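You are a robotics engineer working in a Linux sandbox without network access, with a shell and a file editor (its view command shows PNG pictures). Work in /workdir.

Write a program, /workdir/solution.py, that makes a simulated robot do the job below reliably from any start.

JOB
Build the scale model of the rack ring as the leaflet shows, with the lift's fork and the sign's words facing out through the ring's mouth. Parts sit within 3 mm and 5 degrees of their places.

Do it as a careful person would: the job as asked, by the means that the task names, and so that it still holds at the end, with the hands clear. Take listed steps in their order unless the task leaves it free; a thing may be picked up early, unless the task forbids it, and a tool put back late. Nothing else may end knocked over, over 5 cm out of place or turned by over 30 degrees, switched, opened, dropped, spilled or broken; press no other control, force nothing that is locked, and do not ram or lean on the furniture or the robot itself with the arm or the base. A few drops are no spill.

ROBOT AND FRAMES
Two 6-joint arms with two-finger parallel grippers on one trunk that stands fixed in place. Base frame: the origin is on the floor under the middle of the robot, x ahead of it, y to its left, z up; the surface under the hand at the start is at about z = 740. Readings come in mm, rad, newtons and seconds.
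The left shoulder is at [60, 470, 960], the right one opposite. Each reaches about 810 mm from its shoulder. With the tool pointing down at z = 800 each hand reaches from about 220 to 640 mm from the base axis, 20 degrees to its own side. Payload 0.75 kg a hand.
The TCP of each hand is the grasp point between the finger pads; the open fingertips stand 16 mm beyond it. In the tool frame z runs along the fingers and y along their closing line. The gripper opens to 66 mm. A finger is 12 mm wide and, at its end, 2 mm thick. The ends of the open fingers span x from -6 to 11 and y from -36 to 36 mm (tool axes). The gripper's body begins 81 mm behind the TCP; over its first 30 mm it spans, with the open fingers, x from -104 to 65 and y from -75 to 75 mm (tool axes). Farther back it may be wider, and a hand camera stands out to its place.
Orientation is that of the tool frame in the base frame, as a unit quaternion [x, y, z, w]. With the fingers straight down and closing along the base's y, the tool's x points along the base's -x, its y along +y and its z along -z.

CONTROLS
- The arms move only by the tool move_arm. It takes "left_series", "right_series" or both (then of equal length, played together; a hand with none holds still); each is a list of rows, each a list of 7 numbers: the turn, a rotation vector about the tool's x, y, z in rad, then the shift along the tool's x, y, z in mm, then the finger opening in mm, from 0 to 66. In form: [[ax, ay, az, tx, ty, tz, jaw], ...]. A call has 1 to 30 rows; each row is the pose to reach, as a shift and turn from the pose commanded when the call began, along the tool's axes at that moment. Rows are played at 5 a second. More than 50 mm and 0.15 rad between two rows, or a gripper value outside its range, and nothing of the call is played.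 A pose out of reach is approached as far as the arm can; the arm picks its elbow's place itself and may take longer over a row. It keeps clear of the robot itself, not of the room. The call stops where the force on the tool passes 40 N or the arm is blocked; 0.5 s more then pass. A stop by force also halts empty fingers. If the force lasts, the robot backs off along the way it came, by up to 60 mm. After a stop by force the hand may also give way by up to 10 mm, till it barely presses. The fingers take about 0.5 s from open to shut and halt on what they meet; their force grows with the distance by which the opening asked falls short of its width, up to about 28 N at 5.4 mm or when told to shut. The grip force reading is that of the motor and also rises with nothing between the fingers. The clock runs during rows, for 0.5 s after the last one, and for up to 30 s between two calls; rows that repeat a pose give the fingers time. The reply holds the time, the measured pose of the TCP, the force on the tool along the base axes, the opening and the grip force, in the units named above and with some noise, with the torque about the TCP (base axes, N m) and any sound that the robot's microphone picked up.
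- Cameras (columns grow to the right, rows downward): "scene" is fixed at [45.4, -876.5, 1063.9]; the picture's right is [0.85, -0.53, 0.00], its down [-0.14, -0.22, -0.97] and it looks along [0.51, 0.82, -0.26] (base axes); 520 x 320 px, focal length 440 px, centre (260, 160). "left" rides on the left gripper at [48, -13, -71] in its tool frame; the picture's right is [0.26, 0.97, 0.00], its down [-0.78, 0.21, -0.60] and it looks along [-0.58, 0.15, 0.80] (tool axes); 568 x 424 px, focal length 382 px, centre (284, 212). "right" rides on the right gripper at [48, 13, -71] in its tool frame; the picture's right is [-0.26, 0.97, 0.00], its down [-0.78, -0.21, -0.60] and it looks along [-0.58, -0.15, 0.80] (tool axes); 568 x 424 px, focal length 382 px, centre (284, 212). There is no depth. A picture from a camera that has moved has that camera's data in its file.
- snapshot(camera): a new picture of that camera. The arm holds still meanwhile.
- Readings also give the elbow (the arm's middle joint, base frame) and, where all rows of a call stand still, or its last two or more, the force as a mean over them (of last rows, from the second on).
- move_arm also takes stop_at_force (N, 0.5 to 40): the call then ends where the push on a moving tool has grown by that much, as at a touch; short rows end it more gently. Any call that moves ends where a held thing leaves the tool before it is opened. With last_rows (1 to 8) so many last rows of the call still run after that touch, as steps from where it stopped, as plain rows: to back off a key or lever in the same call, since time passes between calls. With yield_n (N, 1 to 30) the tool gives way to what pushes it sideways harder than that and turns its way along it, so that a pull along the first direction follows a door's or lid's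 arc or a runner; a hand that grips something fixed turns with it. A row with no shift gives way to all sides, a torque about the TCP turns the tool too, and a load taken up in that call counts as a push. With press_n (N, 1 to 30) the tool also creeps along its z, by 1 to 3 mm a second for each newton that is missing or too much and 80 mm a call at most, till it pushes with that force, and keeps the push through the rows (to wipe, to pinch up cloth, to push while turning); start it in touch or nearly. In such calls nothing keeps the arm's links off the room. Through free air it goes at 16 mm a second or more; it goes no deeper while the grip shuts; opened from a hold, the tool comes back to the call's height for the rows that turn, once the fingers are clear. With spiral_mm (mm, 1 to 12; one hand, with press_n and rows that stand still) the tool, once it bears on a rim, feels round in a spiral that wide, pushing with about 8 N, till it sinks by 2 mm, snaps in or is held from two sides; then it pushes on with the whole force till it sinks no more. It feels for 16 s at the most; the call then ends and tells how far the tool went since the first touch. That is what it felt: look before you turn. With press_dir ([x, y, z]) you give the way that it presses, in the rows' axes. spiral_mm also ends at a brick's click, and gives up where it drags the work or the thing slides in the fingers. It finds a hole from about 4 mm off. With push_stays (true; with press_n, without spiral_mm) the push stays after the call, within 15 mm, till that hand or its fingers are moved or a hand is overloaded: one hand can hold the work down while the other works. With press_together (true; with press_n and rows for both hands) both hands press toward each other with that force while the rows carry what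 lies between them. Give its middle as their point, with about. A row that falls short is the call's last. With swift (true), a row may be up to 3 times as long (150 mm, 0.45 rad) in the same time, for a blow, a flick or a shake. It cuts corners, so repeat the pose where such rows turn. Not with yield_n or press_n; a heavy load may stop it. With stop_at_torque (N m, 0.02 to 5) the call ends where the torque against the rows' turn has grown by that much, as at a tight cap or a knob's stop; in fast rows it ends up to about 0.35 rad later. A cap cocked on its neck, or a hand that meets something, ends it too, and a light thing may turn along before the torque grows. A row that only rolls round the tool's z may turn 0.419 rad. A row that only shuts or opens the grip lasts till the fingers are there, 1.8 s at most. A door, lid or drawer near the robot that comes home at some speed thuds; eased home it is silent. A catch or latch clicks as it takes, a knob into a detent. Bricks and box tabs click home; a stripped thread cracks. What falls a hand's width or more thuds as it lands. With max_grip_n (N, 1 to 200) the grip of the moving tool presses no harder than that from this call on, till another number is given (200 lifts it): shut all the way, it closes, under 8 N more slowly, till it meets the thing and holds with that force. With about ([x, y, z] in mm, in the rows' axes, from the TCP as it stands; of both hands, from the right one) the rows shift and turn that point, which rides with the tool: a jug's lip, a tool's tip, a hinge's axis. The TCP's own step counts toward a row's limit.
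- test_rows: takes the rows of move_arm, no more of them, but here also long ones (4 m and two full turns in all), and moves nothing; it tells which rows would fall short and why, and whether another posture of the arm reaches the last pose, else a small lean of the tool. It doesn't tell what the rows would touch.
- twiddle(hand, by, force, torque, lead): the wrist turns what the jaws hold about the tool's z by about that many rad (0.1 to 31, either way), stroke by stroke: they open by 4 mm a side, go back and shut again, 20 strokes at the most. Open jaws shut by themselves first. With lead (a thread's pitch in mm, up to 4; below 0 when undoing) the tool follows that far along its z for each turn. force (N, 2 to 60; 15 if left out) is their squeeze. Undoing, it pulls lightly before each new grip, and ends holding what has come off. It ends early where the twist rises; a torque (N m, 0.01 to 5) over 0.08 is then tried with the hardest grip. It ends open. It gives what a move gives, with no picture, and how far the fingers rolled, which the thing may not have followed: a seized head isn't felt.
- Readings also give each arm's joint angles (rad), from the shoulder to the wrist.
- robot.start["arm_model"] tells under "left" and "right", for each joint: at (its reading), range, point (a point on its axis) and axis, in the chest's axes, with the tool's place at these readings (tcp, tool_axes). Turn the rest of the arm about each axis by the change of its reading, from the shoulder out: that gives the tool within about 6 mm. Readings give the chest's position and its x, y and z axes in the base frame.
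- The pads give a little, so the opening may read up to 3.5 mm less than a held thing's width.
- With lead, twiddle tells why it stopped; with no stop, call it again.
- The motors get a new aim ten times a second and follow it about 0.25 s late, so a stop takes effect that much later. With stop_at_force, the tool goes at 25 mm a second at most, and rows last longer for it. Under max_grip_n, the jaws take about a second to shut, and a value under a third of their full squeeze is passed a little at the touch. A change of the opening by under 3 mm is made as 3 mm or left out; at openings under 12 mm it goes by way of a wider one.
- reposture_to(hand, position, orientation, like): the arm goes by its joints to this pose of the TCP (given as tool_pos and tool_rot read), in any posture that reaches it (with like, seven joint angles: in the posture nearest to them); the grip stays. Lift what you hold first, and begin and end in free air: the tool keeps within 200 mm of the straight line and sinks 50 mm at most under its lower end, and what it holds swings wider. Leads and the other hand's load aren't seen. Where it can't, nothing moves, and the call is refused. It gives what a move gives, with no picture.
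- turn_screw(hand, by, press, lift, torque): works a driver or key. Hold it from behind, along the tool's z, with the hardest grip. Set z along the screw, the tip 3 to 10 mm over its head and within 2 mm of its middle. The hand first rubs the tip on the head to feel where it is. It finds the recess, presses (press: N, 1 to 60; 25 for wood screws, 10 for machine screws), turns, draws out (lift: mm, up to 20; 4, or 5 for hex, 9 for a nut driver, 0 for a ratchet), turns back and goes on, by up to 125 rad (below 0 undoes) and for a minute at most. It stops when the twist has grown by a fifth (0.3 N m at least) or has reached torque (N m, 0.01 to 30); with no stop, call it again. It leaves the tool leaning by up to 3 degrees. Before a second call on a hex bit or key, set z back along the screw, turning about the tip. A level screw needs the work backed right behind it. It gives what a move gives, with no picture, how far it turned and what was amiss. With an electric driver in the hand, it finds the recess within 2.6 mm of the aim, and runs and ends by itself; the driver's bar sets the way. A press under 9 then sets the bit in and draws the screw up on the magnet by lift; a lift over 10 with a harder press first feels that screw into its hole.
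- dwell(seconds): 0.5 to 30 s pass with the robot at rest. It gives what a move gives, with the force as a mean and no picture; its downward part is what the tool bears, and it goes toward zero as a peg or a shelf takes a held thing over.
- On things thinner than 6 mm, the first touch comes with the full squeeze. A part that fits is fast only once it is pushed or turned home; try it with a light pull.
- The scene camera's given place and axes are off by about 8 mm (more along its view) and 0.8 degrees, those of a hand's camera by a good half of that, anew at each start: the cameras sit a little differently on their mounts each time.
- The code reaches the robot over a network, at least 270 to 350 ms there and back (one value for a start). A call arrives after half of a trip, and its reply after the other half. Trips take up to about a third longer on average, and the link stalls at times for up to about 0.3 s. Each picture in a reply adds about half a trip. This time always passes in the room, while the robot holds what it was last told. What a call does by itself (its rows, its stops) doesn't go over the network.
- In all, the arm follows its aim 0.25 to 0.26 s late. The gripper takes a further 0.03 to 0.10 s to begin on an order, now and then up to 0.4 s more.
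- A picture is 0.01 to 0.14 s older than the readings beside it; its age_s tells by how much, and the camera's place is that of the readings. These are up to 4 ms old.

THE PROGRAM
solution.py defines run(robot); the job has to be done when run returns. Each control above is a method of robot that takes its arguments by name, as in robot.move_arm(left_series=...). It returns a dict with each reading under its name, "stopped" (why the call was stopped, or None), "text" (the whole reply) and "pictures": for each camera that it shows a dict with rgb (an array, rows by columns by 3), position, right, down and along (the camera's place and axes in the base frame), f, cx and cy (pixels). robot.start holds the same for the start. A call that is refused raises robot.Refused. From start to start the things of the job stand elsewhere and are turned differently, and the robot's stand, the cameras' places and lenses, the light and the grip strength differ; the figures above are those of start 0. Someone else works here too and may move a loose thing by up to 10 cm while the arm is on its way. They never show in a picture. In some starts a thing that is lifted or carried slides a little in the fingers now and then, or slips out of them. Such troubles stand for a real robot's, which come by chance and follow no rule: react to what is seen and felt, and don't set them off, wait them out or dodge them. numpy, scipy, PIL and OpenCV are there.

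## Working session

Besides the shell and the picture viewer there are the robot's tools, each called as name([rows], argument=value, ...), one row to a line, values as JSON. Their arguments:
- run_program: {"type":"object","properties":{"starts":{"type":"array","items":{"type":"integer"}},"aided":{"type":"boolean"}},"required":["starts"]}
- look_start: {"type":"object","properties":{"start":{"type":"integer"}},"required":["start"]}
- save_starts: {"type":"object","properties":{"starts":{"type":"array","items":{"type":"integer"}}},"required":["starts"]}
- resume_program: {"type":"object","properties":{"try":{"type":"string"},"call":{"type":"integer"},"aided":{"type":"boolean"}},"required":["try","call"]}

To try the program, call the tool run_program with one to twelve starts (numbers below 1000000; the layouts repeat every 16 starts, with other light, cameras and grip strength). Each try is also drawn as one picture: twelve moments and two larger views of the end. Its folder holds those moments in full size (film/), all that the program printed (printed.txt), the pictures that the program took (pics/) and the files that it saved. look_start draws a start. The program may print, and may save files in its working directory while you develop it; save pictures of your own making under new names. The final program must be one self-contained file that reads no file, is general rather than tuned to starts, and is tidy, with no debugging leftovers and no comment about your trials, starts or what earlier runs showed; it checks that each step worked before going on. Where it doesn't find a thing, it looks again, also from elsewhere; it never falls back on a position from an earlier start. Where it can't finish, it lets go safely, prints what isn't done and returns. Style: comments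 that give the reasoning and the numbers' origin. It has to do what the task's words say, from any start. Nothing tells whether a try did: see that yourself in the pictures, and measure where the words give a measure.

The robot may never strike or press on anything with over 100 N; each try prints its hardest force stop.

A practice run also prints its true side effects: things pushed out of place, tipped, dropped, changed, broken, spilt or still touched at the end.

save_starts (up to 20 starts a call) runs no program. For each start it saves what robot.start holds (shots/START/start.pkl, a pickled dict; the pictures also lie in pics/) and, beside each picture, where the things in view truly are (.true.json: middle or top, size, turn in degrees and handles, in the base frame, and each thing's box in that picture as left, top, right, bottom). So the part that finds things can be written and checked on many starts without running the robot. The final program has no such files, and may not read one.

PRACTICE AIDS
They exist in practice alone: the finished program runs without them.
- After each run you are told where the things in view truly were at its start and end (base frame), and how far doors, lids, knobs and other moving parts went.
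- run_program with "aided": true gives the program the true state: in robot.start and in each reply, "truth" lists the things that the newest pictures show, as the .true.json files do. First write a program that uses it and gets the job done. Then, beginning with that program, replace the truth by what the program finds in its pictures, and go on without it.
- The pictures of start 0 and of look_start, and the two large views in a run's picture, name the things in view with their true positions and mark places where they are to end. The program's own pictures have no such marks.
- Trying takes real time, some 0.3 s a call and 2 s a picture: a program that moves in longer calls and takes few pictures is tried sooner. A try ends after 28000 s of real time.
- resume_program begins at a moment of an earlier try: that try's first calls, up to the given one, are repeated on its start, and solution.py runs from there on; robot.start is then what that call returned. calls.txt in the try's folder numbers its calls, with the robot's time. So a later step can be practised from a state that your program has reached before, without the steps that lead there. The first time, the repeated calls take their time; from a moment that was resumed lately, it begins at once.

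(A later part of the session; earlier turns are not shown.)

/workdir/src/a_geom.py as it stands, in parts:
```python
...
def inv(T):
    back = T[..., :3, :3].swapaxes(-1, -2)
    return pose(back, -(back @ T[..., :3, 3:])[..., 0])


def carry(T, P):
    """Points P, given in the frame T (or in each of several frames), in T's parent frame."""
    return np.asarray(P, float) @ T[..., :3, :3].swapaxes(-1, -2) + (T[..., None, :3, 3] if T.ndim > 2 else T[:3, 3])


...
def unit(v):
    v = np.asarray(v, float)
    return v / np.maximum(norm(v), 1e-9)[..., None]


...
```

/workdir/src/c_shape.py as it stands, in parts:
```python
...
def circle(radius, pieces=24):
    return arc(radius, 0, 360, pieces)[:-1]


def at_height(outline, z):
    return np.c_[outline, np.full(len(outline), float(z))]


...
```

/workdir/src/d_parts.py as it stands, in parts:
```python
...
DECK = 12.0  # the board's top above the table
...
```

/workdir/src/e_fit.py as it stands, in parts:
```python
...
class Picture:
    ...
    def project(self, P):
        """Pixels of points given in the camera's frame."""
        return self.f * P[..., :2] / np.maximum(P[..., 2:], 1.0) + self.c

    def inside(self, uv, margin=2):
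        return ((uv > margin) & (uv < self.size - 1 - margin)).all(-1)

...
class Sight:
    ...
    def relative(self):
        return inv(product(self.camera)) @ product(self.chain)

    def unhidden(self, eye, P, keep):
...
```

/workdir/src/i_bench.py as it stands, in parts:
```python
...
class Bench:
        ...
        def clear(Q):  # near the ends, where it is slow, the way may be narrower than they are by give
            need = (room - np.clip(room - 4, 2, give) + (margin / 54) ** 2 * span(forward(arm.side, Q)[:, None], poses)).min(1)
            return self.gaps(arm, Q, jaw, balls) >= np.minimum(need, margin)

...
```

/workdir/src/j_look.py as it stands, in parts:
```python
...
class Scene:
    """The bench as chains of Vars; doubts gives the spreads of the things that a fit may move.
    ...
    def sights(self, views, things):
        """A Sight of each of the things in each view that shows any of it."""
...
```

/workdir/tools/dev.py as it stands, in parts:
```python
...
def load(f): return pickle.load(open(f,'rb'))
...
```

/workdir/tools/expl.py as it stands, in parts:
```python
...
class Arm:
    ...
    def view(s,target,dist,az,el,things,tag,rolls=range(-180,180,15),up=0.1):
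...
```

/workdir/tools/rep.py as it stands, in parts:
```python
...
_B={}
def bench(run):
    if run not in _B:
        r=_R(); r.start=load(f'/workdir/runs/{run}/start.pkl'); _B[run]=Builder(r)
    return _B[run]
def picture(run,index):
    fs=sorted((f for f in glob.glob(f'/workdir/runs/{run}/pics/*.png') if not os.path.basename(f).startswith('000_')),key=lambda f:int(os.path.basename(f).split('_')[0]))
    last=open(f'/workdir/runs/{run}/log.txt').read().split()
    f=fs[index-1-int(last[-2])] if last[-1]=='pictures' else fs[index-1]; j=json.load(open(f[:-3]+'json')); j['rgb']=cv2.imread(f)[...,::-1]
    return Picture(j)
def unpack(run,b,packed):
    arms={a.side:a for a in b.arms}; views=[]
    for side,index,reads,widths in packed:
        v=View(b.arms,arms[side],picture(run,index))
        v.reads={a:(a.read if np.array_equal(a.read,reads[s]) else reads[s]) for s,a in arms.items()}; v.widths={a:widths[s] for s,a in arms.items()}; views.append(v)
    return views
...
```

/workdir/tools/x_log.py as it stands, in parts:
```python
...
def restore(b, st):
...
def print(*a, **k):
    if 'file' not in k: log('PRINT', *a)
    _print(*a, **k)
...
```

```bash
cd /workdir; cut -c1-170 runs/071_start93/log.txt | grep -v travel | head -50; cat src/f_find.py; sed -n '/def search/,/def read_sign/p' src/j_look.py; sed -n '/def survey/,$p' src/j_look.py
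```

```text
[153 382s] PRINT Gave up: not found: plain rack section 1, plain rack section 2, plain rack section 3. Not done: pedestal, mast, fork, bin, right, back, left, red, green,
[154 403s] END real 357 s 45 pictures
class Chart:
    """The edges of several views, projected down onto level planes, for finding things that stand.

    A thing's level edges fall on one another at their own height only, so other edges fade."""

    def __init__(self, views, area, cell):
        self.origin, self.cell, self.shots = np.array(area[::2], float), cell, []
        self.size = np.array([fft.next_fast_len(int(n)) for n in (area[1::2] - self.origin) / cell])
        self.level, self.candidates = functools.cache(self.level), functools.cache(self.candidates)
        for view in views:
            picture, camera = view.picture, view.camera()
            v, u = np.nonzero((np.abs(picture.thin) > 0.15) & view.past_fingers())
            edges, uv = picture.thin[v, u], np.c_[u, v] - picture.c
            along = np.c_[-np.sin(np.angle(edges) / 2), np.cos(np.angle(edges) / 2)]
            rays = [np.c_[(uv + k * along) / picture.f, np.ones(len(uv))] @ camera[:3, :3].T for k in (0, 1)]
            steep = unit(rays[0])[:, 2] < -0.35
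            self.shots.append((view, np.abs(edges[steep]), [r[steep, :2] / r[steep, 2:] for r in rays]))

    def level(self, z):
        """The spectrum of the mean edges at this height."""
        total, cover, coarse = 0, 0.3, self.size // 5
        cells = self.origin + (np.indices(coarse).reshape(2, -1).T + 0.5) * self.cell * self.size / coarse
        for view, strength, slopes in self.shots:
            eye = view.camera()[:3, 3]
            a, b = ((eye[:2] + (z - eye[2]) * slope - self.origin) / self.cell for slope in slopes)
            inside = ((a > 0) & (a < self.size - 1)).all(1)
            total = total + soften(splat(a[inside], (b - a)[inside], strength[inside], self.size), 1.2)
            cover = cover + view.shows(at_height(cells, z), view.camera(), 20 * DEG)
        return fft.fft2(total / cv2.resize(np.float32(cover).reshape(coarse), self.size[::-1]))

    def candidates(self, shape, turns, floor, most):
        """The poses, standing at that height, in which a shape's chief level edges match best."""
        chief = (np.abs(shape.step[:, 2]) < 1e-6) & (shape.weight == 1)
        P, step = (shape.P[chief] - shape.centre * [1, 1, 0]), shape.step[chief]
        best, best_yaw = np.full(self.size, -1, np.float32), np.zeros(self.size)
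        steps = int(0.8 * np.pi * norm(P[:, :2]).max() / self.cell / turns) + 2
        for yaw in np.linspace(0, 2 * np.pi / turns, steps, endpoint=False):
            spectrum, R = 0, rot(Z * yaw)[:2, :2]
            for z in np.unique(P[:, 2].round()):
                at = P[:, 2].round() == z
                mask = splat(P[at, :2] @ R.T / self.cell, step[at, :2] @ R.T, 1.0, self.size)
                spectrum = spectrum + self.level(floor + z) * fft.fft2(mask).conj()
            score = fft.ifft2(spectrum).real
            best_yaw[score > best] = yaw
            best = np.maximum(best, score)
        peaks = np.argwhere(best == cv2.dilate(best, np.ones((7, 7))))
        peaks = peaks[np.argsort(-best[tuple(peaks.T)])[:most]]
        return [flat(*(self.origin + self.cell * at), floor, best_yaw[tuple(at)]) @ shift(shape.centre * [-1, -1, 0])
                for at in peaks]


def splat(points, steps, strength, size):
    """Short pieces of edge summed into cells (which wrap round), each by its length and twice its angle."""
    cells = np.zeros(size, np.complex64)
    values = strength * (steps[:, 0] + 1j * steps[:, 1]) ** 2 / np.maximum(norm(steps), 1e-9)
    np.add.at(cells, tuple((np.rint(points).astype(int) % size).T), values.astype(np.complex64))
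    return cells


    def search(self, things, views, area=TABLE_AREA):
        """Look for these things, standing anywhere in the area. True fits rate 0.63 to 0.85, chance ones up to 0.6."""
        chart = Chart(views, area, 1.5)
        for thing in sorted(things, key=lambda thing: -thing.shape.radius):  # a small shape may fit a detail of a large one
            rated = [(0.0, None)]
            for T in chart.candidates(thing.outline, thing.turns, thing.floor, 14):
                middle = carry(T, thing.shape.centre)
                if all(other.shape.distance(carry(inv(other.T), middle)) > 6 for other in self.known()):
                    rated.append(self.rate(thing, T, views))
                if rated[-1][0] > 0.74:
                    break
            score, T = max(rated, key=lambda result: result[0])
            if 0.45 < score < 0.63:  # worth a closer look
                arm = min(self.arms, key=lambda arm: (bool(arm.load), norm(SHOULDER[arm.side] - T[:3, 3])))
                views += self.peek(arm, carry(T, thing.shape.centre), (200, 320), (45, 80))
                score, T = self.rate(thing, T, views)
            thing.T = T if score > 0.58 else None

    def find_leaflet(self):
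        """It only has to be kept clear of. Its outline is searched for behind the board, facing the robot."""
        leaflet, middle, views = self.things["leaflet"], flat(800, 0, TABLE, -90 * DEG), []
        moves = changes(grid([0], [0], within(30, 2), within(300, 15), within(160, 6), [0]))
        behind = carry(inv(middle @ moves) @ self.board.T, self.board.shape.corners[:4])[..., 1].max(1) < -105
        moves = moves[behind]
        for arm in self.arms[::-1] * 3:
            views += self.peek(arm, (760, self.board.T[1, 3] + 0.15 * SHOULDER[arm.side][1], 800), (360, 480), (25, 55))
            sights = [Sight(view.picture, [Var(view.camera())], leaflet.shape, [Var(middle)]) for view in views]
            score, leaflet.T = max((self.rate(leaflet, middle @ moves[k], views, (10, 6, 3))
                                    for k in np.argsort(-scan(sights, moves, 4.0, -300))[:12]), key=lambda result: result[0])
            if score > 0.65 and len(views) > 1:
                break

    def find_in_holder(self, views):
        """The mast and the sign stand in their holder."""
        for name, y in (("mast", 0), ("sign", HOLDER_SIGN_AT)):
            thing = self.things[name]
            if thing.T is None and self.things["holder"].T is not None:
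                thing.floor = TABLE + HOLDER_PLATE
                score, T = self.rate(thing, self.things["holder"].T @ shift(0, y, HOLDER_PLATE), views)
                thing.T = T if score > 0.4 else None

    def read_sign(self):
    def survey(self):
        views = self.calibrate()
        self.find_leaflet()
        held = [self.things["mast"], self.things["sign"]]
        for count in (5, 3, 3, 3):
            self.sweep(views, TABLE_AREA, count)
            self.search([thing for thing in self.things.values() if thing.T is None and thing not in held], views)
            self.find_in_holder(views)
            if len(self.known()) == len(self.things):
                break
        else:
            raise Trouble("not found: " + ", ".join(name for name, thing in self.things.items() if thing.T is None))
        self.unseen, self.bearings = [], []
        # The table's edges aren't known, but it is there between the things that stand on it.
        self.table_top = ConvexHull(np.vstack([carry(thing.T, thing.dots)[:, :2] for thing in self.known()])).equations

    def sweep(self, views, area, count):
        """Add so many views per free arm, each aimed to cover the most of what has been seen the least."""
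        cells = grid(np.arange(*area[:2], 30), np.arange(*area[2:], 30), [TABLE + 20])
        for arm in self.arms[::-1]:
            near = norm(cells[:, :2] - SHOULDER[arm.side][:2]) < 760
            if arm.load or not near.any():
                continue
            self.park(self.other(arm))
            own = View(self.arms, arm, arm.lens)
            own.widths[arm] = OPEN
            for _ in range(count):
                seen = sum(view.shows(cells, view.camera(), 35 * DEG, 500) * (1 if view.arm is arm else 0.7) for view in views)
                Q = self.viewpoints(arm, self.rng.choice(cells, 4000), (290, 400), (45, 90), most=300)
                gain = own.shows(cells, forward(arm.side, Q) @ arm.mount, 35 * DEG, 500) @ (near * 0.35 ** seen)
                views += self.look_from(arm, Q, -8 * gain / (gain.max(initial=0) + 1e-9))


def whitener(covariance, degrees, mm):
    """The matrix that turns a pose's error into standard deviations, with a floor under the covariance."""
    return np.linalg.cholesky(np.linalg.inv(covariance + np.diag(np.repeat([degrees * DEG, mm], 3) ** 2))).T
```

```bash
cd /workdir; python - <<'E'
import glob,os,cv2,numpy as np
fs=sorted(glob.glob('/workdir/runs/071_start93/pics/*left.png'),key=lambda f:int(os.path.basename(f).split('_')[0]))
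print(len(fs))
fs=fs[:16:2]+[f for f in glob.glob('/workdir/runs/071_start93/pics/000_*.png') if 'left' not in f]
ims=[cv2.resize(cv2.imread(f),(398,297)) for f in fs]
while len(ims)%4: ims.append(ims[0]*0)
cv2.imwrite('/workdir/view/a.png',np.vstack([np.hstack(ims[i:i+4]) for i in range(0,len(ims),4)]))
E
```

```text
24
```

View /workdir/view/a.png

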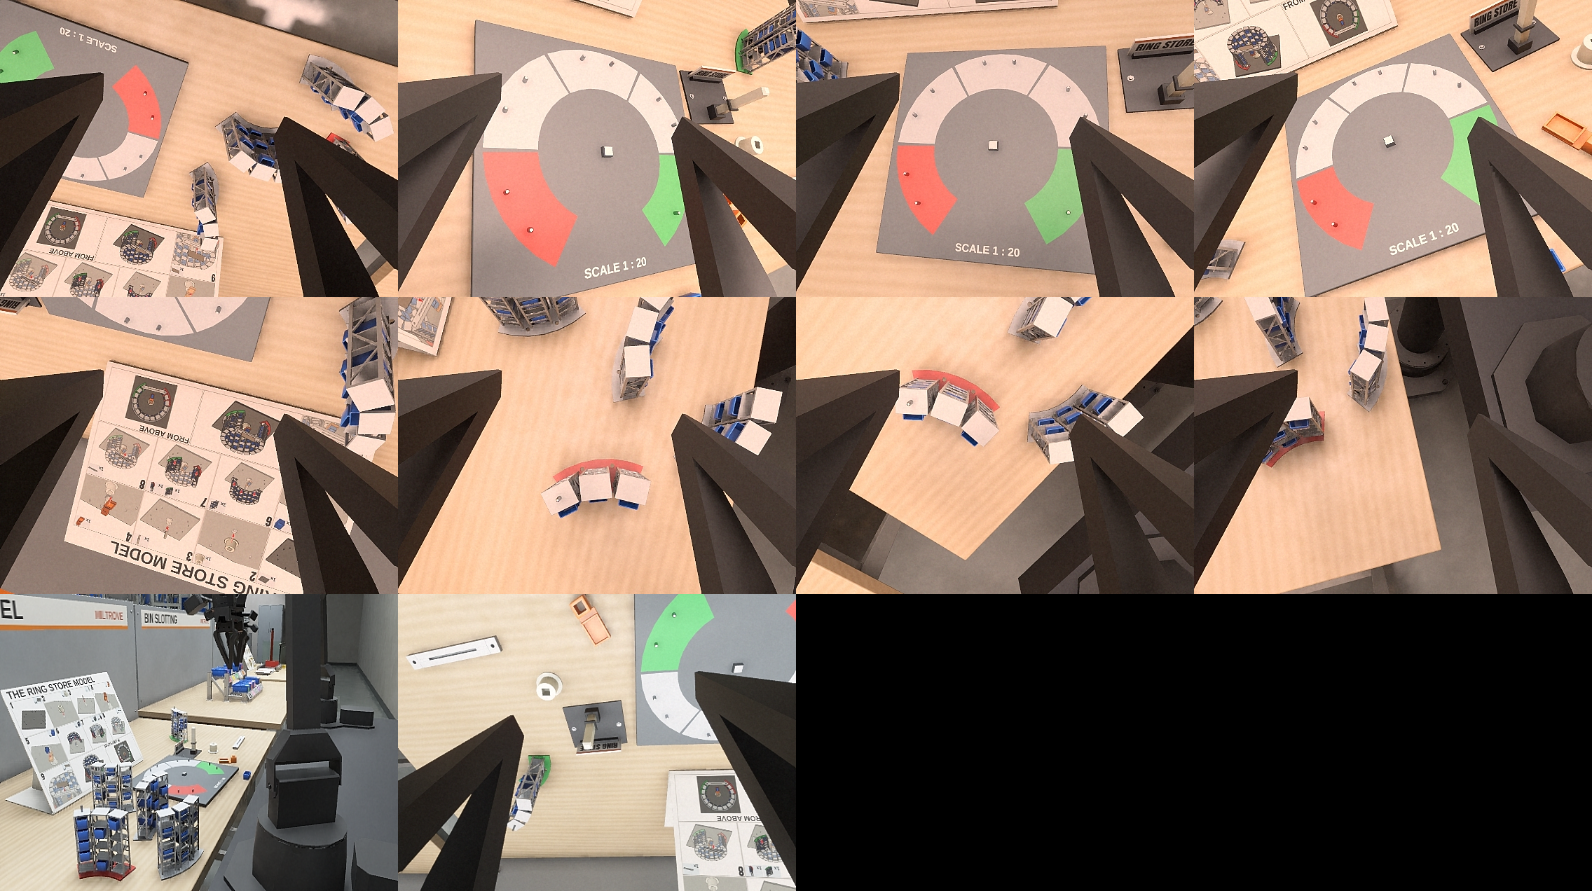

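```bash
cd /workdir; grep -n "patches\|colour\|tint\|hue" src/*.py | cut -c1-160; sed -n '/^class Picture/,/^class View/p' src/e_fit.py | head -70; sed -n '/def rate/,/def search/p' src/j_look.py; sed -n '/def read_sign/,/def survey/p' src/j_look.py; cat tools/surv.py | head -40
```

```text
src/c_shape.py:63:        self.patches = {}  # colour: points of level faces that show it
src/d_parts.py:26:            s.patches[name] = at_height(arc(100, a - 22, a + 22, 5), DECK)
src/d_parts.py:41:def rack_shape(colour, pin_bay=None):
src/d_parts.py:60:    s.patches[colour] = at_height(rim - [0, RACK_RADIUS], 2.8)
src/d_parts.py:96:    s.patches["blue"] = grid((-5, 5), (-9, 0, 9), [16.5])
src/e_fit.py:46:    """One picture, with its gradients in brightness and two colour differences."""
src/e_fit.py:48:    # Colour differences are weighted up: white parts on pale wood differ mostly in hue.
src/e_fit.py:193:    def colours(self, P):
src/e_fit.py:194:        """The colours that the picture has at those of these points of level faces that are in view."""
src/e_fit.py:198:        return [colour_name(cv2.getRectSubPix(self.picture.rgb, (3, 3), tuple(uv[k])).mean((0, 1))) for k in seen]
src/e_fit.py:201:def colour_name(rgb):
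src/e_fit.py:202:    """Told mostly by hue, as glare washes colours out; a colour cast gives grey a saturation of up to 0.12."""
src/e_fit.py:203:    hue, saturation, _ = cv2.cvtColor(np.float32([[rgb]]), cv2.COLOR_RGB2HSV)[0, 0]
src/e_fit.py:204:    return "grey" if saturation < 0.16 else ("red", "wood", "green", "blue", "red")[np.searchsorted((18, 85, 180, 300), hue)]
src/e_fit.py:252:def colour_match(sights, unseen=1.0):
src/e_fit.py:253:    """The share of a shape's patches that look right, for the colour that does worst; `unseen` where none is in view."""
src/e_fit.py:254:    rights = [[seen == colour for s in sights for seen in s.colours(P)] for colour, P in sights[0].shape.patches.items()]
src/g_world.py:75:    def __init__(self, name, colour, pin_bay=None):
src/g_world.py:80:        super().__init__(name, rack_shape(colour, pin_bay), 1, holds, [(0, 22, 40), (0, 22, 15), (0, 0, 13)],
src/g_world.py:91:        shares = [seen.count("blue") / len(seen) for seen in (s.colours(mouth) for s in sights) if len(seen) > 4]
src/j_look.py:207:            if due > 100 and share > 0.6 and colour_match([sight], 0) > 0.6 and (best is None or share > best[0]):
src/j_look.py:285:        return share * due / (due + 5) * min(1.0, 0.1 + 1.5 * colour_match(sights)), product(scene.chains[thing])
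class Picture:
    """One picture, with its gradients in brightness and two colour differences."""

    # Colour differences are weighted up: white parts on pale wood differ mostly in hue.
    MIX = np.array([[0.333, 0.333, 0.333], [0.7, -0.7, 0], [0.5, 0.5, -1.0]], np.float32)

    def __init__(self, shot):
        self.rgb = np.asarray(shot["rgb"], np.uint8)
        self.f, self.c = float(shot["f"]), np.array([shot["cx"], shot["cy"]]) - 0.5
        axes = np.c_[shot["right"], shot["down"], shot["along"]]
        self.given = pose(Rotation.from_matrix(axes).as_matrix(), shot["position"])
        self.size = np.array(self.rgb.shape[1::-1])
        image = cv2.GaussianBlur(self.rgb.astype(np.float32) @ self.MIX.T, (0, 0), 0.6)
        self.packed = [np.int16(cv2.Sobel(image, -1, *order, scale=100 / 8)) for order in ((1, 0), (0, 1))]  # in hundredths
        self.grain = max(0.7, float(np.percentile(np.hypot(*map(norm, self.gradients())), 40)))
        self.glare = cv2.erode(cv2.blur(self.rgb[..., 1], (3, 3)), np.ones((5, 5))) > 245  # white shows no edge here
        self.fields = {}

    def gradients(self, at=None):
        """Along the columns and along the rows; of all pixels, or at these places."""
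        return [(g if at is None else cv2.remap(g, np.float32(at), None, cv2.INTER_CUBIC)) / np.float32(100) for g in self.packed]

    def thin(self):
        """Edges, one pixel wide, as numbers of size up to 1 whose angle is twice their normal's.

        Summed along a shape's edges, true edges then add up while clutter cancels out."""
        gx, gy = self.gradients()
        g = (gx * gx - gy * gy).sum(2) + 2j * (gx * gy).sum(2)
        full, angle = np.sqrt(np.abs(g)).astype(np.float32), np.angle(g).astype(np.float32) / 2
        rows, columns = np.indices(full.shape, np.float32)
        size = np.maximum(full - 1.8 * self.grain, 0)
        for sign in (1, -1):
            size *= full >= cv2.remap(full, columns + sign * np.cos(angle), rows + sign * np.sin(angle), cv2.INTER_LINEAR)
        return size / (size + 2) * np.exp(2j * angle)

    def field(self, blur):
        if blur not in self.fields:
            self.fields[blur] = np.pad(soften(self.thin, blur), 1)
        return self.fields[blur]

    def agreement(self, uv, normal, blur):
        """From -1 to 1: how well the picture shows an edge with this normal at these pixels."""
        at = np.clip(np.rint(uv).astype(int) + 1, 0, self.size + 1)
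        return (self.field(blur)[at[..., 1], at[..., 0]] * (normal[..., 0] - 1j * normal[..., 1]) ** 2).real

    def project(self, P):
        """Pixels of points given in the camera's frame."""
        return self.f * P[..., :2] / np.maximum(P[..., 2:], 1.0) + self.c

    def inside(self, uv, margin=2):
        return ((uv > margin) & (uv < self.size - 1 - margin)).all(-1)

    def edges_near(self, uv, normal, reach, most=4):
        """The strongest edges across each normal: their offsets (px) and their credibility (0 to 1)."""
        steps = np.arange(-reach - 1, reach + 2)
        along = normal[:, ::-1] * [-1, 1]
        across, askew = 0, 0
        for side in (-1.2, 0, 1.2):  # a short stretch of the edge evens out grain and jags
            gx, gy = self.gradients((uv + side * along)[:, None] + steps[:, None] * normal[:, None])
            across = across + (gx * normal[:, :1, None] + gy * normal[:, 1:, None]) / 3
            askew = askew + (gx * along[:, :1, None] + gy * along[:, 1:, None]) / 3
        across, askew = norm(across), norm(askew)[:, 1:-1]
        before, here, after = across[:, :-2], across[:, 1:-1], across[:, 2:]
        peak = (here >= before) & (here > after)
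        offset = steps[1:-1] + 0.5 * (after - before) / np.maximum(2 * here - before - after, 1e-6)
        strength = np.maximum(here - 2 * askew - 1.2 * self.grain, 0) * peak
        # Sharpening leaves a faint echo beside each strong edge.
        strength *= here > 0.3 * cv2.dilate(here.astype(np.float32), np.ones((1, 7)))
        best = np.argsort(-strength, 1)[:, :most]
    def rate(self, thing, T, views, reaches=NEAR):
        """Fit a standing thing from a guess. Returns how well the pictures bear it out (0 to 1), and its pose."""
        thing.T = T
        scene = Scene(self, {thing: standing(thing)})
        sights = sorted(scene.sights(views, [thing]), key=lambda s: -s.weight.sum())[:6]
        thing.T = None
        if not sights:
            return 0.0, T
        fit(sights, reaches)
        due, share = support(sights)
        return share * due / (due + 5) * min(1.0, 0.1 + 1.5 * colour_match(sights)), product(scene.chains[thing])

    def search(self, things, views, area=TABLE_AREA):
    def read_sign(self):
        """Look which face has the words, and turn the sign's pose round if need be. True if it was right."""
        sign = self.things["sign"]
        for arm in [arm for arm in self.arms if not arm.load] * 3:
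            Q = self.viewpoints(arm, carry(sign.T, sign.shape.centre), (140, 280), (15, 55))
            square_on = np.abs((forward(arm.side, Q) @ arm.mount)[:, :3, 2] @ sign.T[:3, 1])
            for view in self.look_from(arm, Q[square_on > 0.45], -3 * square_on[square_on > 0.45]):
                if self.measure([view], {sign: RELEASED if sign.base else np.minimum(RELEASED, standing(sign))}, arm):
                    continue
                for sight in Scene(self, {}).sights([view], [sign]):
                    M, picture = sight.relative(), view.picture
                    eye = inv(M)[:3, 3]
                    P = grid(within(32, 1), [1.5 * np.sign(eye[1])], np.arange(11, 23, 2))
                    uv = picture.project(carry(M, P))
                    at = tuple(np.rint(uv[sight.unhidden(eye, P, np.flatnonzero(picture.inside(uv)))]).astype(int).T[::-1])
                    if len(at[0]) > len(P) / 2:
                        # Over the letters brightness changes by 0.07 to 0.2 of itself per pixel, on the back by under 0.02.
                        change = np.median(np.hypot(*picture.gradients())[at][:, 0]) - picture.grain
                        right = (change > 0.04 * np.percentile(picture.rgb[at].mean(1), 85)) == (eye[1] < 0)
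                        if not right:
                            sign.move_to(sign.T @ turn(Z * np.pi))
                        return right
        raise Trouble("the sign couldn't be read")

    def survey(self):
# offline replay of a survey from its pictures and sent.pkl
exec(open('/workdir/tools/rep.py').read().split("if __name__")[0])
import resource, time
def survey_views(run, most=60):
    b=bench(run); sent=[s for s in load(f'/workdir/runs/{run}/sent.pkl') if s[2]=='look']
    fs=sorted((f for f in glob.glob(f'/workdir/runs/{run}/pics/*.png') if not os.path.basename(f).startswith('000_')),key=lambda f:int(os.path.basename(f).split('_')[0]))
    arms={a.side:a for a in b.arms}
    for k,f in enumerate(fs[:most]):
        j=json.load(open(f[:-3]+'json')); j['rgb']=cv2.imread(f)[...,::-1]
        v=View(b.arms,arms[os.path.basename(f).split('_')[1][:-4]],Picture(j))
        v.reads={arms[s[1]]:s[4] for s in sent[2*k:2*k+2]}; v.name=os.path.basename(f)
        yield v
def calibrated(run,most=60):
    b=bench(run); b.bearings,b.mounts=[],{}
    for a in b.arms: b.fit_mount(a,[View(b.arms,a,a.lens)])
    it=survey_views(run,most); cal=[]
    for v in it:
        chart=Chart([v],TABLE_AREA,5.0)
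        for T,q in itertools.product(chart.candidates(b.board.shape,1,TABLE,2),(0,2,1,3)):
            b.board.T=T@turn(Z*q*np.pi/2)
            if b.take_bearing(v): break
        else: continue
        break
    for a in b.arms:
        while sum(v.arm is a for v,*_ in b.bearings)<7:
            b.take_bearing(next(it))
        b.fit_mount(a,[v for v,*_ in b.bearings if v.arm is a]); b.fit_arms()
    return b,[v for v,*_ in b.bearings],it
```

```bash
cd /workdir; sed -n 190,260p src/e_fit.py; sed -n 72,110p src/g_world.py; sed -n '/def take_bearing/,/def rate/p' src/j_look.py; ls runs/071_start93; cat > /tmp/t105.py <<'E'
# colour cast per camera and start, read off the fingers (dark grey) and from the picture as a whole
import glob,os,cv2,numpy as np
rows=[]
for run in sorted(r for p in ('043','056','057','069','070','071') for r in glob.glob(f'/workdir/runs/{p}_start*')):
    for side in ('left','right'):
        im=cv2.imread(f'{run}/pics/000_{side}.png')[...,::-1].astype(float)
        low=im[340:].reshape(-1,3); low=low[low.mean(1)<np.percentile(low.mean(1),35)]
        c=low.mean(0); rows.append((run[-3:],side,c/c.mean(),c.mean()))
rows.sort(key=lambda r:r[2].min()/r[2].max())
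for r in rows[:14]: print(r[0],r[1],r[2].round(2),round(r[3]),'sat',round(1-r[2].min()/r[2].max(),2))
print(np.median([r[2] for r in rows],0),len(rows))
E
python /tmp/t105.py
```

```text
        w = w / (noise ** 2 + np.bincount(edge, w)[edge] * (noise ** 2 / 12 + (MODEL_ERROR * self.picture.f / Pc[:, 2]) ** 2))
        return leverage(self.chain, P, slope, index) - leverage(self.camera, P, slope, index), w

    def colours(self, P):
        """The colours that the picture has at those of these points of level faces that are in view."""
        M = self.relative()
        eye, uv = inv(M)[:3, 3], self.picture.project(carry(M, P))
        seen = self.unhidden(eye, P, np.flatnonzero(self.picture.inside(uv) & (unit(eye - P)[:, 2] > 0.25)))
        return [colour_name(cv2.getRectSubPix(self.picture.rgb, (3, 3), tuple(uv[k])).mean((0, 1))) for k in seen]


def colour_name(rgb):
    """Told mostly by hue, as glare washes colours out; a colour cast gives grey a saturation of up to 0.12."""
    hue, saturation, _ = cv2.cvtColor(np.float32([[rgb]]), cv2.COLOR_RGB2HSV)[0, 0]
    return "grey" if saturation < 0.16 else ("red", "wood", "green", "blue", "red")[np.searchsorted((18, 85, 180, 300), hue)]


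def cross2(a, b):
    return a[..., 0] * b[..., 1] - a[..., 1] * b[..., 0]


def free_vars(sights):
    return {v: k for k, v in enumerate(dict.fromkeys(v for s in sights for v in s.camera + s.chain if v.free))}


def fit(sights, reaches):
    """Move the free Vars till the shapes' edges lie on the pictures' edges; returns their covariance.

    Every point is drawn softly to all edges near it, and the softness shrinks with the reach (px)."""
    index = free_vars(sights)
    if not index:
        return None
    for reach in reaches:
        for s in sights:
            s.measure(reach)
        for s, rival in itertools.permutations(sights, 2):
            if s.picture is rival.picture:
                s.leave_to(rival)
        for blur in np.geomspace(reach / 2, max(reach / 5, 0.6), 4):
            H = block_diag(*(v.info for v in index))
            g = H @ np.concatenate([gap(v.prior, v.T) for v in index])
            for s in sights:
                if len(s.keep):
                    miss, sure = s.errors(blur)
                    J, w = s.equations(index, sure, 0.6 * blur)
                    H += J.T @ (w[:, None] * J)
                    g += J.T @ (w * miss)
            for v, step in zip(index, np.linalg.solve(H, g).reshape(-1, 6)):
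                v.T = nudged(v.T, step)
    return np.linalg.inv(H)


def support(sights):
    """How many points' worth of edge should show, and the share of it that does."""
    due = found = 0.0
    for s in sights:
        s.measure(3)
        sure, glare = s.errors(0.9)[1], s.picture.glare[tuple(np.rint(s.uv).astype(int).T[::-1])]
        due, found = due + s.weight @ np.where(glare, 0.25 + 0.75 * sure, 1), found + s.weight @ sure
    return due, found / (due + 1e-9)


def colour_match(sights, unseen=1.0):
    """The share of a shape's patches that look right, for the colour that does worst; `unseen` where none is in view."""
    rights = [[seen == colour for s in sights for seen in s.colours(P)] for colour, P in sights[0].shape.patches.items()]
    return min((np.mean(right) for right in rights if right), default=unseen)


def scan(sights, moves, blur, margin=-20):
    """How well the pictures would fit if the shape were moved so (poses in its own frame)."""
    score = np.zeros(len(moves))

    The fingertips end between this rail and the shelf below it, 3 to 4 mm from either."""

    def __init__(self, name, colour, pin_bay=None):
        holds = [(carry(bay_frame(a), [0, PIN_RADIUS - 3.5, RACK_HEIGHT - 13]), bay_frame(a)[:3, 1], BAY_OUT - BAY_IN + 7,
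                  abs(a) / 20) for a in BAYS]
        holes = at_height(arc(PEG_RADIUS, 100, 80, 1) - [0, RACK_RADIUS], 0)
        # Neighbours stand 2 mm apart, so a section comes down outside the ring and is moved in over its pegs.
        super().__init__(name, rack_shape(colour, pin_bay), 1, holds, [(0, 22, 40), (0, 22, 15), (0, 0, 13)],
                         holes, 7, (0.8, 0.8, 1, 0.7, 0.7))
        self.outline = rack_shape("grey", None)

    def ways_to_close(self, grasp, width, sights):
        """A bay without that bin is held by its cap, with the higher fingertip 4 mm over the rail."""
        outward = unit((carry(grasp, PINCH) + [0, RACK_RADIUS, 0]) * [1, 1, 0])
        rise = max(9.5 - (width + SPARE / 2) * abs(grasp[2, 1]), 0)
        ways = [(grasp, width), (shift(3.5 * outward + rise * Z) @ grasp, width - 7)]
        mouth = carry(bay_frame(-np.arcsin(outward[0]) / DEG), grid(within(7.5, 2.5), BAY_IN - np.array([3, 4.5, 6]), [103.1]))
        # The bin shows as blue all over; lower bins may fill much of its place, but hardly all of it.
        shares = [seen.count("blue") / len(seen) for seen in (s.colours(mouth) for s in sights) if len(seen) > 4]
        return ways if min(shares, default=0) > 0.88 else ways[::-1]  # in doubt, the higher grasp does less harm


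def make_things():
    def pair(x, y=0):
        return [(-x, y, 0), (x, y, 0)]

    things = [
        Thing("board", board_shape()),
        Thing("leaflet", leaflet_shape()),
        Thing("holder", holder_shape()),
        Part("pedestal", pedestal_shape(), 4, [((0, 0, 17), rot(Z * a * DEG) @ X, 30, 0) for a in range(0, 180, 15)],
             [(0, 0, 35), (0, 0, 13)], pair(6), 7, (1, 1, 1.2, 0.5, 0.5)),
        Part("mast", mast_shape(), 4, [((0, 0, 70), axis, 12, 0) for axis in (X, Y)],
             [(0, 0, 45), (0, 0, SOCKET_DEPTH + 6)], pair(6), SOCKET_DEPTH, (0.8, 0.8, 1, 0.7, 0.7), (2.5, 2.5, 2, 0.8, 0.8, 0.5)),
        Part("fork", fork_shape(), 1, [((0, SLEEVE_AT, 10), X, 20, 0), ((0, SLEEVE_AT, 14), Y, 20, 2), ((0, -12, 5.5), X, 26, 6)],
             [(0, 0, 78), (0, 0, 56)], pair(6, SLEEVE_AT), 50, (1, 1, 1, 0.7, 0.7), (2.5, 2.5, 2, 2.5, 2.5, 1.5)),
        Part("bin", bin_shape(), 2, [((0, 0, 12), X, 19, 0), ((0, 0, 12), Y, 29, 1)],
             [(0, 0, 35), (0, 0, 11)], pair(8), 1.3, (1.2, 1.2, 1, 0.6, 0.6), (2, 2, 2, 1.5, 1.5, 1)),
    def take_bearing(self, view):
        """Find the camera's pose over the board from the picture alone, and calibrate with it."""
        best = None
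        camera = Var(view.camera(), UNCALIBRATED)
        fingers = [(*part, 1.5) for part in view.hand(view.arm, [camera, Var(inv(view.arm.mount))])]
        sight = Sight(view.picture, [camera], self.board.shape, [Var(self.board.T)], fingers)
        for camera.T in aim_search([sight], 0.16, 0.1, blur=4.0):
            covariance = fit([sight], (14, 8, 4, 2))
            due, share = support([sight])
            if due > 100 and share > 0.6 and colour_match([sight], 0) > 0.6 and (best is None or share > best[0]):
                best = share, inv(self.board.T) @ camera.T, covariance
        if best:
            self.bearings.append((view, *best[1:]))
            self.fit_arms()
        view.picture.fields.clear()
        return best is not None

    def fit_mount(self, arm, views):
        """The camera's place on the hand, from the fingers' edges."""
        camera = Var(arm.given_mount, MOUNTED)
        sights = [Sight(view.picture, [camera], shape, chain) for view in views for shape, chain in view.hand(arm, [])]
        moves = shift(grid(within(18, 1.2), within(15, 1.2), within(24, 2)))
        camera.T = inv(moves[scan(sights[:4], moves, 4.0).argmax()]) @ camera.T
        covariance = fit(sights, (10, 6, 3, 2))
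        arm.mount, self.mounts[arm] = camera.T, (camera.T, whitener(covariance, 0.1, 0.15))

    def fit_arms(self):
        """Least squares for the board's place and, per arm, its offsets, its tilt and its camera's mount."""
        views, cameras, covariances = zip(*self.bearings)
        weights = np.array([whitener(covariance, 0.03, 0.2) for covariance in covariances])
        reads, cameras = np.array([view.reads[view.arm] for view in views]), np.array(cameras)

        def residuals(x):
            self.board.T, parts = flat(*x[:2], TABLE, x[2]), []
            for arm, values in zip(self.arms, x[3:].reshape(2, -1)):
                mount, weight = self.mounts[arm]
                arm.offset, arm.tilt, arm.mount = values[:6], values[6:8], nudged(mount, values[8:])
                own = np.array([view.arm is arm for view in views])
                if own.any():
                    misses = gap(self.board.T @ cameras[own], arm.tool(reads[own]) @ arm.mount)
                    parts.append((weights[own] @ misses[..., None]).ravel())
                parts += [values[:8] / DEG / [1, 0.7, 0.7, 3, 2, 3, 0.4, 0.4], weight @ values[8:]]
            return np.concatenate(parts)

        x = np.r_[self.board.T[:2, 3], yaw_of(self.board.T), *(np.r_[a.offset, a.tilt, np.zeros(6)] for a in self.arms)]
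        for loss in ("linear", "soft_l1"):
            x = least_squares(residuals, x, x_scale="jac", loss=loss, f_scale=2, max_nfev=30).x
        residuals(x)

    def calibrate(self):
        """Seven bearings per arm, from postures as unlike as possible, bring the tools to within about 1 mm."""
        self.bearings, self.mounts = [], {}
        for arm in self.arms:
            self.fit_mount(arm, [View(self.arms, arm, arm.lens)])
            arm.rest()
        self.park(self.arms[1])
        self.find_board()
        for arm in self.arms:
            self.park(self.other(arm))
            tried = [arm.posture()]
            for _ in range(14):
                Q = self.viewpoints(arm, self.board.T[:3, 3], (240, 360), (35, 90))
                novelty = norm((Q[:, None] - tried) * [2, 2, 2, 1, 1.5, 0.5]).min(1)
                for view in self.look_from(arm, Q, -4 * novelty):
                    tried.append(arm.posture())
                    self.take_bearing(view)
                views = [view for view, *_ in self.bearings if view.arm is arm]
                if len(views) == 7:
                    break
            if len(views) < 4:
                raise Trouble(f"the {arm.side} arm couldn't be calibrated")
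            self.fit_mount(arm, views)
            self.fit_arms()
        return [view for view, *_ in self.bearings]

    # ---- Finding things

    def rate(self, thing, T, views, reaches=NEAR):
calls.txt
film
film.png
log.txt
pics
printed.txt
sent.pkl
solution.py
start.pkl
t93 left [1.23 0.96 0.81] 53 sat 0.34
t48 right [1.16 1.02 0.82] 45 sat 0.3
t80 right [1.18 0.99 0.83] 35 sat 0.3
t55 left [1.16 0.98 0.86] 36 sat 0.26
t54 right [1.14 1.02 0.85] 29 sat 0.25
t55 right [1.15 0.98 0.87] 47 sat 0.24
t57 right [1.14 0.99 0.87] 62 sat 0.24
t70 right [1.13 1.   0.87] 62 sat 0.23
t54 left [1.13 1.   0.87] 72 sat 0.23
103 right [1.13 1.   0.87] 52 sat 0.23
t61 right [1.11 1.02 0.87] 56 sat 0.22
t67 right [1.12 1.   0.88] 38 sat 0.22
t66 left [1.12 1.   0.89] 39 sat 0.21
t50 right [1.11 1.   0.89] 49 sat 0.2
[1.0546574  1.00296252 0.93882158] 96
```

```bash
cd /workdir; export OMP_NUM_THREADS=1 OPENBLAS_NUM_THREADS=1; cat > /tmp/t106.py <<'E'
exec(open('/workdir/tools/rep.py').read().split("if __name__")[0])
runs=sorted(r.split('/')[-1] for p in ('043','056','057','069','070','071') for r in glob.glob(f'/workdir/runs/{p}_start*'))[int(sys.argv[1])::2]
DECKP=at_height(circle(55,12),DECK)
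def rgbs(s,P):
    M=s.relative(); eye,uv=inv(M)[:3,3],s.picture.project(carry(M,P))
    seen=s.unhidden(eye,P,np.flatnonzero(s.picture.inside(uv)&(unit(eye-P)[:,2]>0.25)))
    return [cv2.getRectSubPix(s.picture.rgb,(3,3),tuple(uv[k])).mean((0,1)) for k in seen]
out={}
for run in runs:
    if run.endswith('93'): continue
    b=bench(run); rec=dict(deck=[],patch=[])
    ms=sorted(glob.glob(f'/workdir/runs/{run}/m_*.pkl'))
    for f in ms:
        m=load(f); names=list(m['doubts'])
        loads=[a['load'] for a in m['state']['arms'].values()]
        standing_part=len(names)==1 and names[0] not in loads and ('rack' in names[0] or names[0]=='bin')
        if not ('board' in names and len(rec['deck'])<14 or standing_part): continue
        restore(b,m['state']); views=unpack(run,b,m['views'][-2:] if 'board' in names else m['views'][-1:])
        if 'board' in names:
            for s in Scene(b,{}).sights(views,[b.board]):
                c=rgbs(s,DECKP)
                if len(c)>3: rec['deck'].append((s.view.arm.side,np.median(c,0)))
                for colour,P in s.shape.patches.items(): rec['patch'].append((s.view.arm.side,'board',colour,rgbs(s,P)))
        else:
            t=b.things[names[0]]
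            if t.T is None: continue
            for s in Scene(b,{}).sights(views,[t]):
                for colour,P in s.shape.patches.items(): rec['patch'].append((s.view.arm.side,names[0],colour,rgbs(s,P)))
    out[run]=rec; _B.clear()
pickle.dump(out,open(f'/tmp/col{sys.argv[1]}.pkl','wb'))
E
time (python /tmp/t106.py 0 & python /tmp/t106.py 1; wait)
for s in 89 90; do echo == $s; awk '/ADVANCE bin/{c=1} /ADVANCE right/{c=0} c' runs/071_start$s/log.txt | grep -vE "creep |glide|travel|slide" | sed -E 's/board[^|]*\| //' | cut -c1-175 | head -48; done
```

```text
== 89
[274 508s] ======== ADVANCE bin
[274 508s] PICK bin right cost 1.7 lean 23 at [ 310.01 -201.82  739.33] spot None
[277 518s] m25  bin 108/0.83 [ 0.11  0.01  0.4   0.78  0.01 -0.9 ]
[280 522s] m26  bin 108/0.78 126/0.82 [ 0.02  0.04 -0.09  0.24  0.07  0.31]
[283 526s]   poised [-0.06 -0.02 -0.09  0.    0.63  7.71]
[287 531s]   home_in depth 0 True creeps 4 off [ 0.29  0.06 -0.57  1.12  1.85 -0.18]
[288 533s]   grip [25 19 13  0  0] width 19.0 force 17.0 moved [-0.25  0.05 -0.25 -0.44 -1.52 -0.16]
[291 536s] m27  bin 110/0.71 [ 0.31 -0.17 -2.37  0.13 -0.37  0.54]
[291 536s] INSERT bin bin
[295 546s] m28  bin 110/0.73 [-0.29 -0.21 -0.14  0.06 -0.17 -0.1 ]
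[302 556s] m29  fork 84/0.69 131/0.83 [-0.51 -0.54  0.24  0.17  0.16  0.1 ] | bin 22/0.72 112/0.71 [ 0.24  0.55  0.03 -0.97  0.19  0.74]
[307 564s] m30  fork 77/0.67 154/0.78 [ 0.33  0.19 -0.   -0.23  0.16  0.35] | bin 19/0.67 113/0.70 [ 0.02  0.17 -0.13 -0.17  0.05  0.06]
[310 570s]   poised [ 0.36  0.4  -0.13 -1.28  1.44 11.82]
[314 573s] m31  fork 76/0.64 165/0.76 [-0.21  0.1  -0.24  0.11 -0.24 -0.05] | bin 19/0.68 112/0.68 [ 0.   -0.04  0.05  0.01 -0.02  0.  ]
[334 597s]   home_in depth 0 True creeps 20 off [ 1.82  2.13  1.06 -0.84 -0.14 -0.06]
[335 599s]   grip [16. 22. 31. 31.] width 31.2 force 0.0 moved [-0.07 -0.05  0.27 -0.8  -0.47 -2.03]
[340 605s] m32  fork 81/0.66 167/0.79 [ 0.48 -0.03  0.2   0.    0.47  0.  ] | bin 14/0.72 98/0.74 [-1.11 -8.4   1.08  1.52  0.29  0.73]
[340 605s] SITS fork True [ 4.72  0.03  0.04 -0.91 -0.85 -1.11]
[340 605s] SITS bin False [10.13  1.06  2.13 -1.64  0.22 -0.25]
[347 620s] m33  fork 125/0.70 122/0.74 [-0.42 -0.01 -0.06  0.37 -0.53 -0.47] | bin 30/0.69 31/0.76 [-1.81 -4.78  0.13  1.09 -1.11 -0.77]
[347 620s] SITS fork True [ 4.79 -0.33  0.01 -0.7  -0.76 -1.11]
[347 620s] SITS bin False [14.95 -0.71  2.45 -0.86  1.04 -0.56]
[354 636s] m34  fork 125/0.69 122/0.73 107/0.70 97/0.68 [ 0.19 -0.06 -0.12 -0.05  0.13  0.01] | bin 30/0.67 31/0.75 16/0.74 16/0.70 [ 0.3  -0.09 -0.01 -0.02  0.3   0.05]
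[354 636s] SITS fork True [ 4.71 -0.32 -0.11 -0.71 -0.76 -1.13]
[354 636s] SITS bin False [14.89 -0.59  2.44 -1.04  1.07 -0.52]
[362 659s] m35  fork 125/0.69 122/0.74 106/0.71 97/0.66 180/0.69 121/0.75 [ 0.12  0.18  0.09 -0.02  0.1   0.25] | bin 29/0.68 31/0.75 16/0.78 15/0.64 89/0.77 17/0.80 [ 0.73 -0
[362 659s] SITS fork True [ 4.69 -0.09 -0.08 -0.78 -0.78 -1.17]
[362 659s] SITS bin False [15.2   0.28  2.61 -1.31  1.11 -0.51]
[362 659s] PRINT The bin isn't in its place.
[362 659s] ======== ADVANCE bin
[362 659s] PICK bin right cost 3.0 lean 30 at [411.11 -15.2  803.42] spot None
[366 673s] m36  bin 99/0.81 [-1.23 -1.34 -0.28 -0.18 -0.13  1.03]
[369 676s] m37  bin 102/0.78 112/0.81 [-0.03  0.05  0.05  0.3   0.12 -0.05]
[372 681s]   poised [ 0.07 -0.11 -0.25 -0.59  1.12  7.74]
[376 686s]   home_in depth 0 True creeps 4 off [ 0.69 -0.47 -0.12 -1.14  0.16 -0.21]
[377 688s]   grip [25 19 13  0  0] width 19.1 force 16.8 moved [-0.15 -0.08 -0.14 -0.79 -1.68 -1.56]
[381 692s] m38  bin 94/0.77 [ 1.16  3.79 -0.77 -1.74  0.02  0.24]
[381 692s] INSERT bin bin
[384 697s] m39  bin 94/0.76 [ 0.06  0.18  0.1  -0.12  0.02 -0.01]
[391 709s] m40  fork 125/0.61 75/0.74 [-0.33  0.98  1.23 -0.23 -1.24  0.34] | bin 41/0.74 91/0.77 [-0.07 -3.13 -0.07  0.85  0.03 -0.51]
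[396 718s] m41  fork 119/0.61 151/0.82 [ 0.16 -0.13  0.12 -0.09  0.27  0.23] | bin 38/0.69 91/0.79 [ 0.2   0.72 -0.01 -0.21  0.07 -0.11]
[399 724s]   poised [-0.08  0.09  0.02  1.15  0.45  6.95]
[403 728s] m42  fork 123/0.59 164/0.76 [-0.47  0.02  0.04  0.11 -0.07 -0.07] | bin 38/0.67 91/0.78 [ 0.16 -0.29  0.2   0.06  0.03 -0.02]
[407 735s]   home_in depth 0 True creeps 4 off [ 0.03  0.12 -0.38  0.4   0.6  -0.06]
[408 737s]   grip [16. 22. 31. 31.] width 30.9 force 0.0 moved [ 0.42  0.03 -0.09 -0.42  1.26 -0.13]
[413 742s] m43  fork 116/0.72 183/0.82 [ 0.2  -0.63 -1.38  0.42  0.44 -0.13] | bin 24/0.68 100/0.83 [-0.32 -4.88 -1.25 -0.39  0.2  -2.63]
[413 742s] SITS fork True [ 4.44 -0.49 -0.02  0.21 -0.85 -1.12]
[413 742s] SITS bin True [ 4.98 -0.21 -0.28  1.11 -1.31 -3.28]
== 90
[319 641s] ======== ADVANCE bin
[319 641s] PICK bin right cost 1.7 lean 30 at [ 461.   -283.64  739.3 ] spot None
[322 649s] m27  bin 98/0.82 [-0.02  0.04  0.95  0.13  0.37  0.2 ]
[325 653s] m28  bin 98/0.72 119/0.81 [ 0.09 -0.02  0.01  0.17  0.47  0.7 ]
[328 658s]   poised [ 0.24  0.33 -0.09 -0.95  1.5   9.36]
[332 662s]   home_in depth 0 True creeps 4 off [ 0.21  0.14  0.44 -0.87 -1.4  -0.85]
[333 664s]   grip [25 19 13  0  0] width 18.9 force 16.5 moved [-0.   -0.01 -0.07  0.16  0.14  0.19]
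[336 668s] m29  bin 91/0.76 [ 2.71 -0.03  0.43  0.04  0.47  0.43]
[336 668s] INSERT bin bin
[339 674s] m30  bin 92/0.75 [ 0.09 -0.28 -0.05  0.06 -0.01  0.01]
[346 685s] m31  fork 89/0.60 85/0.75 [-0.72 -0.21 -0.35  0.04  0.05  0.09] | bin 30/0.77 92/0.75 [-0.18 -0.61  0.01  0.13 -0.07  0.19]
[351 707s] m32  fork 83/0.59 146/0.78 [ 0.72 -0.05  0.23  0.04  0.19  0.34] | bin 28/0.66 91/0.75 [-0.13  0.17 -0.02 -0.04 -0.01 -0.17]
[354 713s]   poised [ 0.12  0.46 -0.07 -1.62  0.24 10.16]
[358 716s] m33  fork 82/0.60 130/0.79 [-0.23  0.01  0.24 -0.16 -0.12 -0.18] | bin 28/0.68 90/0.75 [-0.01  0.25  0.08 -0.05  0.03 -0.13]
[371 732s]   home_in depth 0 True creeps 13 off [ 0.22  0.73  0.71 -0.14 -0.64 -0.7 ]
[372 734s]   grip [16. 22. 31. 31.] width 31.1 force 0.0 moved [ 0.32 -0.13  0.12  0.58  1.52  0.9 ]
[377 739s] m34  fork 81/0.61 159/0.77 [-0.13  0.3   0.14  0.35 -0.28 -0.  ] | bin 18/0.41 107/0.78 [-0.95 -2.17  0.67  1.26  0.22 -1.25]
[377 739s] SITS fork True [ 4.22 -0.68 -0.05 -0.37 -0.75 -0.95]
[377 739s] SITS bin True [ 2.42 -0.31  1.18 -1.09 -0.78 -2.67]
[889 1717s] ======== ADVANCE bin
[889 1717s] PICK bin right cost 93.7 lean 17 at [474.58 -50.77 803.4 ] spot [ 540. -380.  740.]
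[893 1733s] m114  bin 109/0.82 [-0.11 -0.34 -0.41 -1.3   0.34  0.99]
[896 1736s] m115  bin 109/0.82 118/0.81 [-0.16  0.9  -0.01 -0.31 -0.09  0.32]
[899 1741s]   poised [-0.68  0.61  0.1  -1.13 -2.75 12.93]
[904 1746s]   home_in depth 0 True creeps 5 off [-0.33  0.18  0.52 -0.4   0.24 -0.45]
[905 1748s]   grip [25 19 13  0  0] width 19.1 force 16.4 moved [-0.19  0.06  0.11 -0.42 -0.25  1.1 ]
[909 1752s] m116  bin 58/0.68 [-0.26 -0.98 -0.13  0.21 -0.06  0.43]
[909 1752s] SET DOWN bin [ 380. -300.  740.]
[913 1772s] m117  bin 90/0.77 [ 0.17 -0.02 -0.32 -0.01 -0.21  0.09]
[918 1779s]   lowered to 0.34020849525450103
[919 1781s]   grip [16. 22. 31. 31.] width 30.9 force 0.1 moved [ 0.06 -0.2   0.14  0.76  0.26  0.15]
[920 1783s] ======== ADVANCE bin
[920 1783s] PICK bin right cost 63.7 lean 14 at [ 381.14 -298.3   740.  ] spot None
[923 1790s] m118  bin 118/0.80 [ 0.26  0.07 -0.04 -0.05  0.2  -1.59]
[926 1794s] m119  bin 118/0.80 136/0.80 [-0.    0.19 -0.07 -0.06  0.14 -0.26]
[929 1799s]   poised [-0.08 -0.26  0.04  0.7  -0.81  8.4 ]
[932 1802s]   home_in depth 0 True creeps 3 off [-0.83 -0.48 -0.06 -0.51  0.77  0.12]
[933 1804s]   grip [25 19 13  0  0] width 19.9 force 16.4 moved [-0.13  0.14 -0.24 -0.32 -0.31  0.28]
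[936 1808s] m120  bin 127/0.76 [-1.68 -1.16 -0.71 -0.03 -0.34  1.25]
[936 1808s] SET DOWN bin [ 500. -380.  740.]
[939 1815s] m121  bin 127/0.74 [-0.23 -0.11 -0.01  0.02 -0.02  0.02]
[943 1820s]   lowered to -0.532104358727679
[944 1823s]   grip [16. 22. 31. 31.] width 31.1 force 0.1 moved [-0.04  0.15  0.   -0.3  -0.13  0.49]
[945 1825s] ======== ADVANCE bin
[945 1825s] PICK bin right cost 63.6 lean 14 at [ 498.53 -380.54  740.  ] spot None
[948 1835s] m122  bin 118/0.79 [-0.25 -0.23  0.23 -0.01 -0.78 -1.93]
[951 1839s] m123  bin 117/0.77 135/0.78 [-0.02 -0.22  0.02  0.1  -0.31 -0.15]
[954 1843s]   poised [ 0.03 -0.01 -0.04 -0.85  0.31  7.46]
real	2m34.033s
user	4m12.434s
sys	0m10.469s
```

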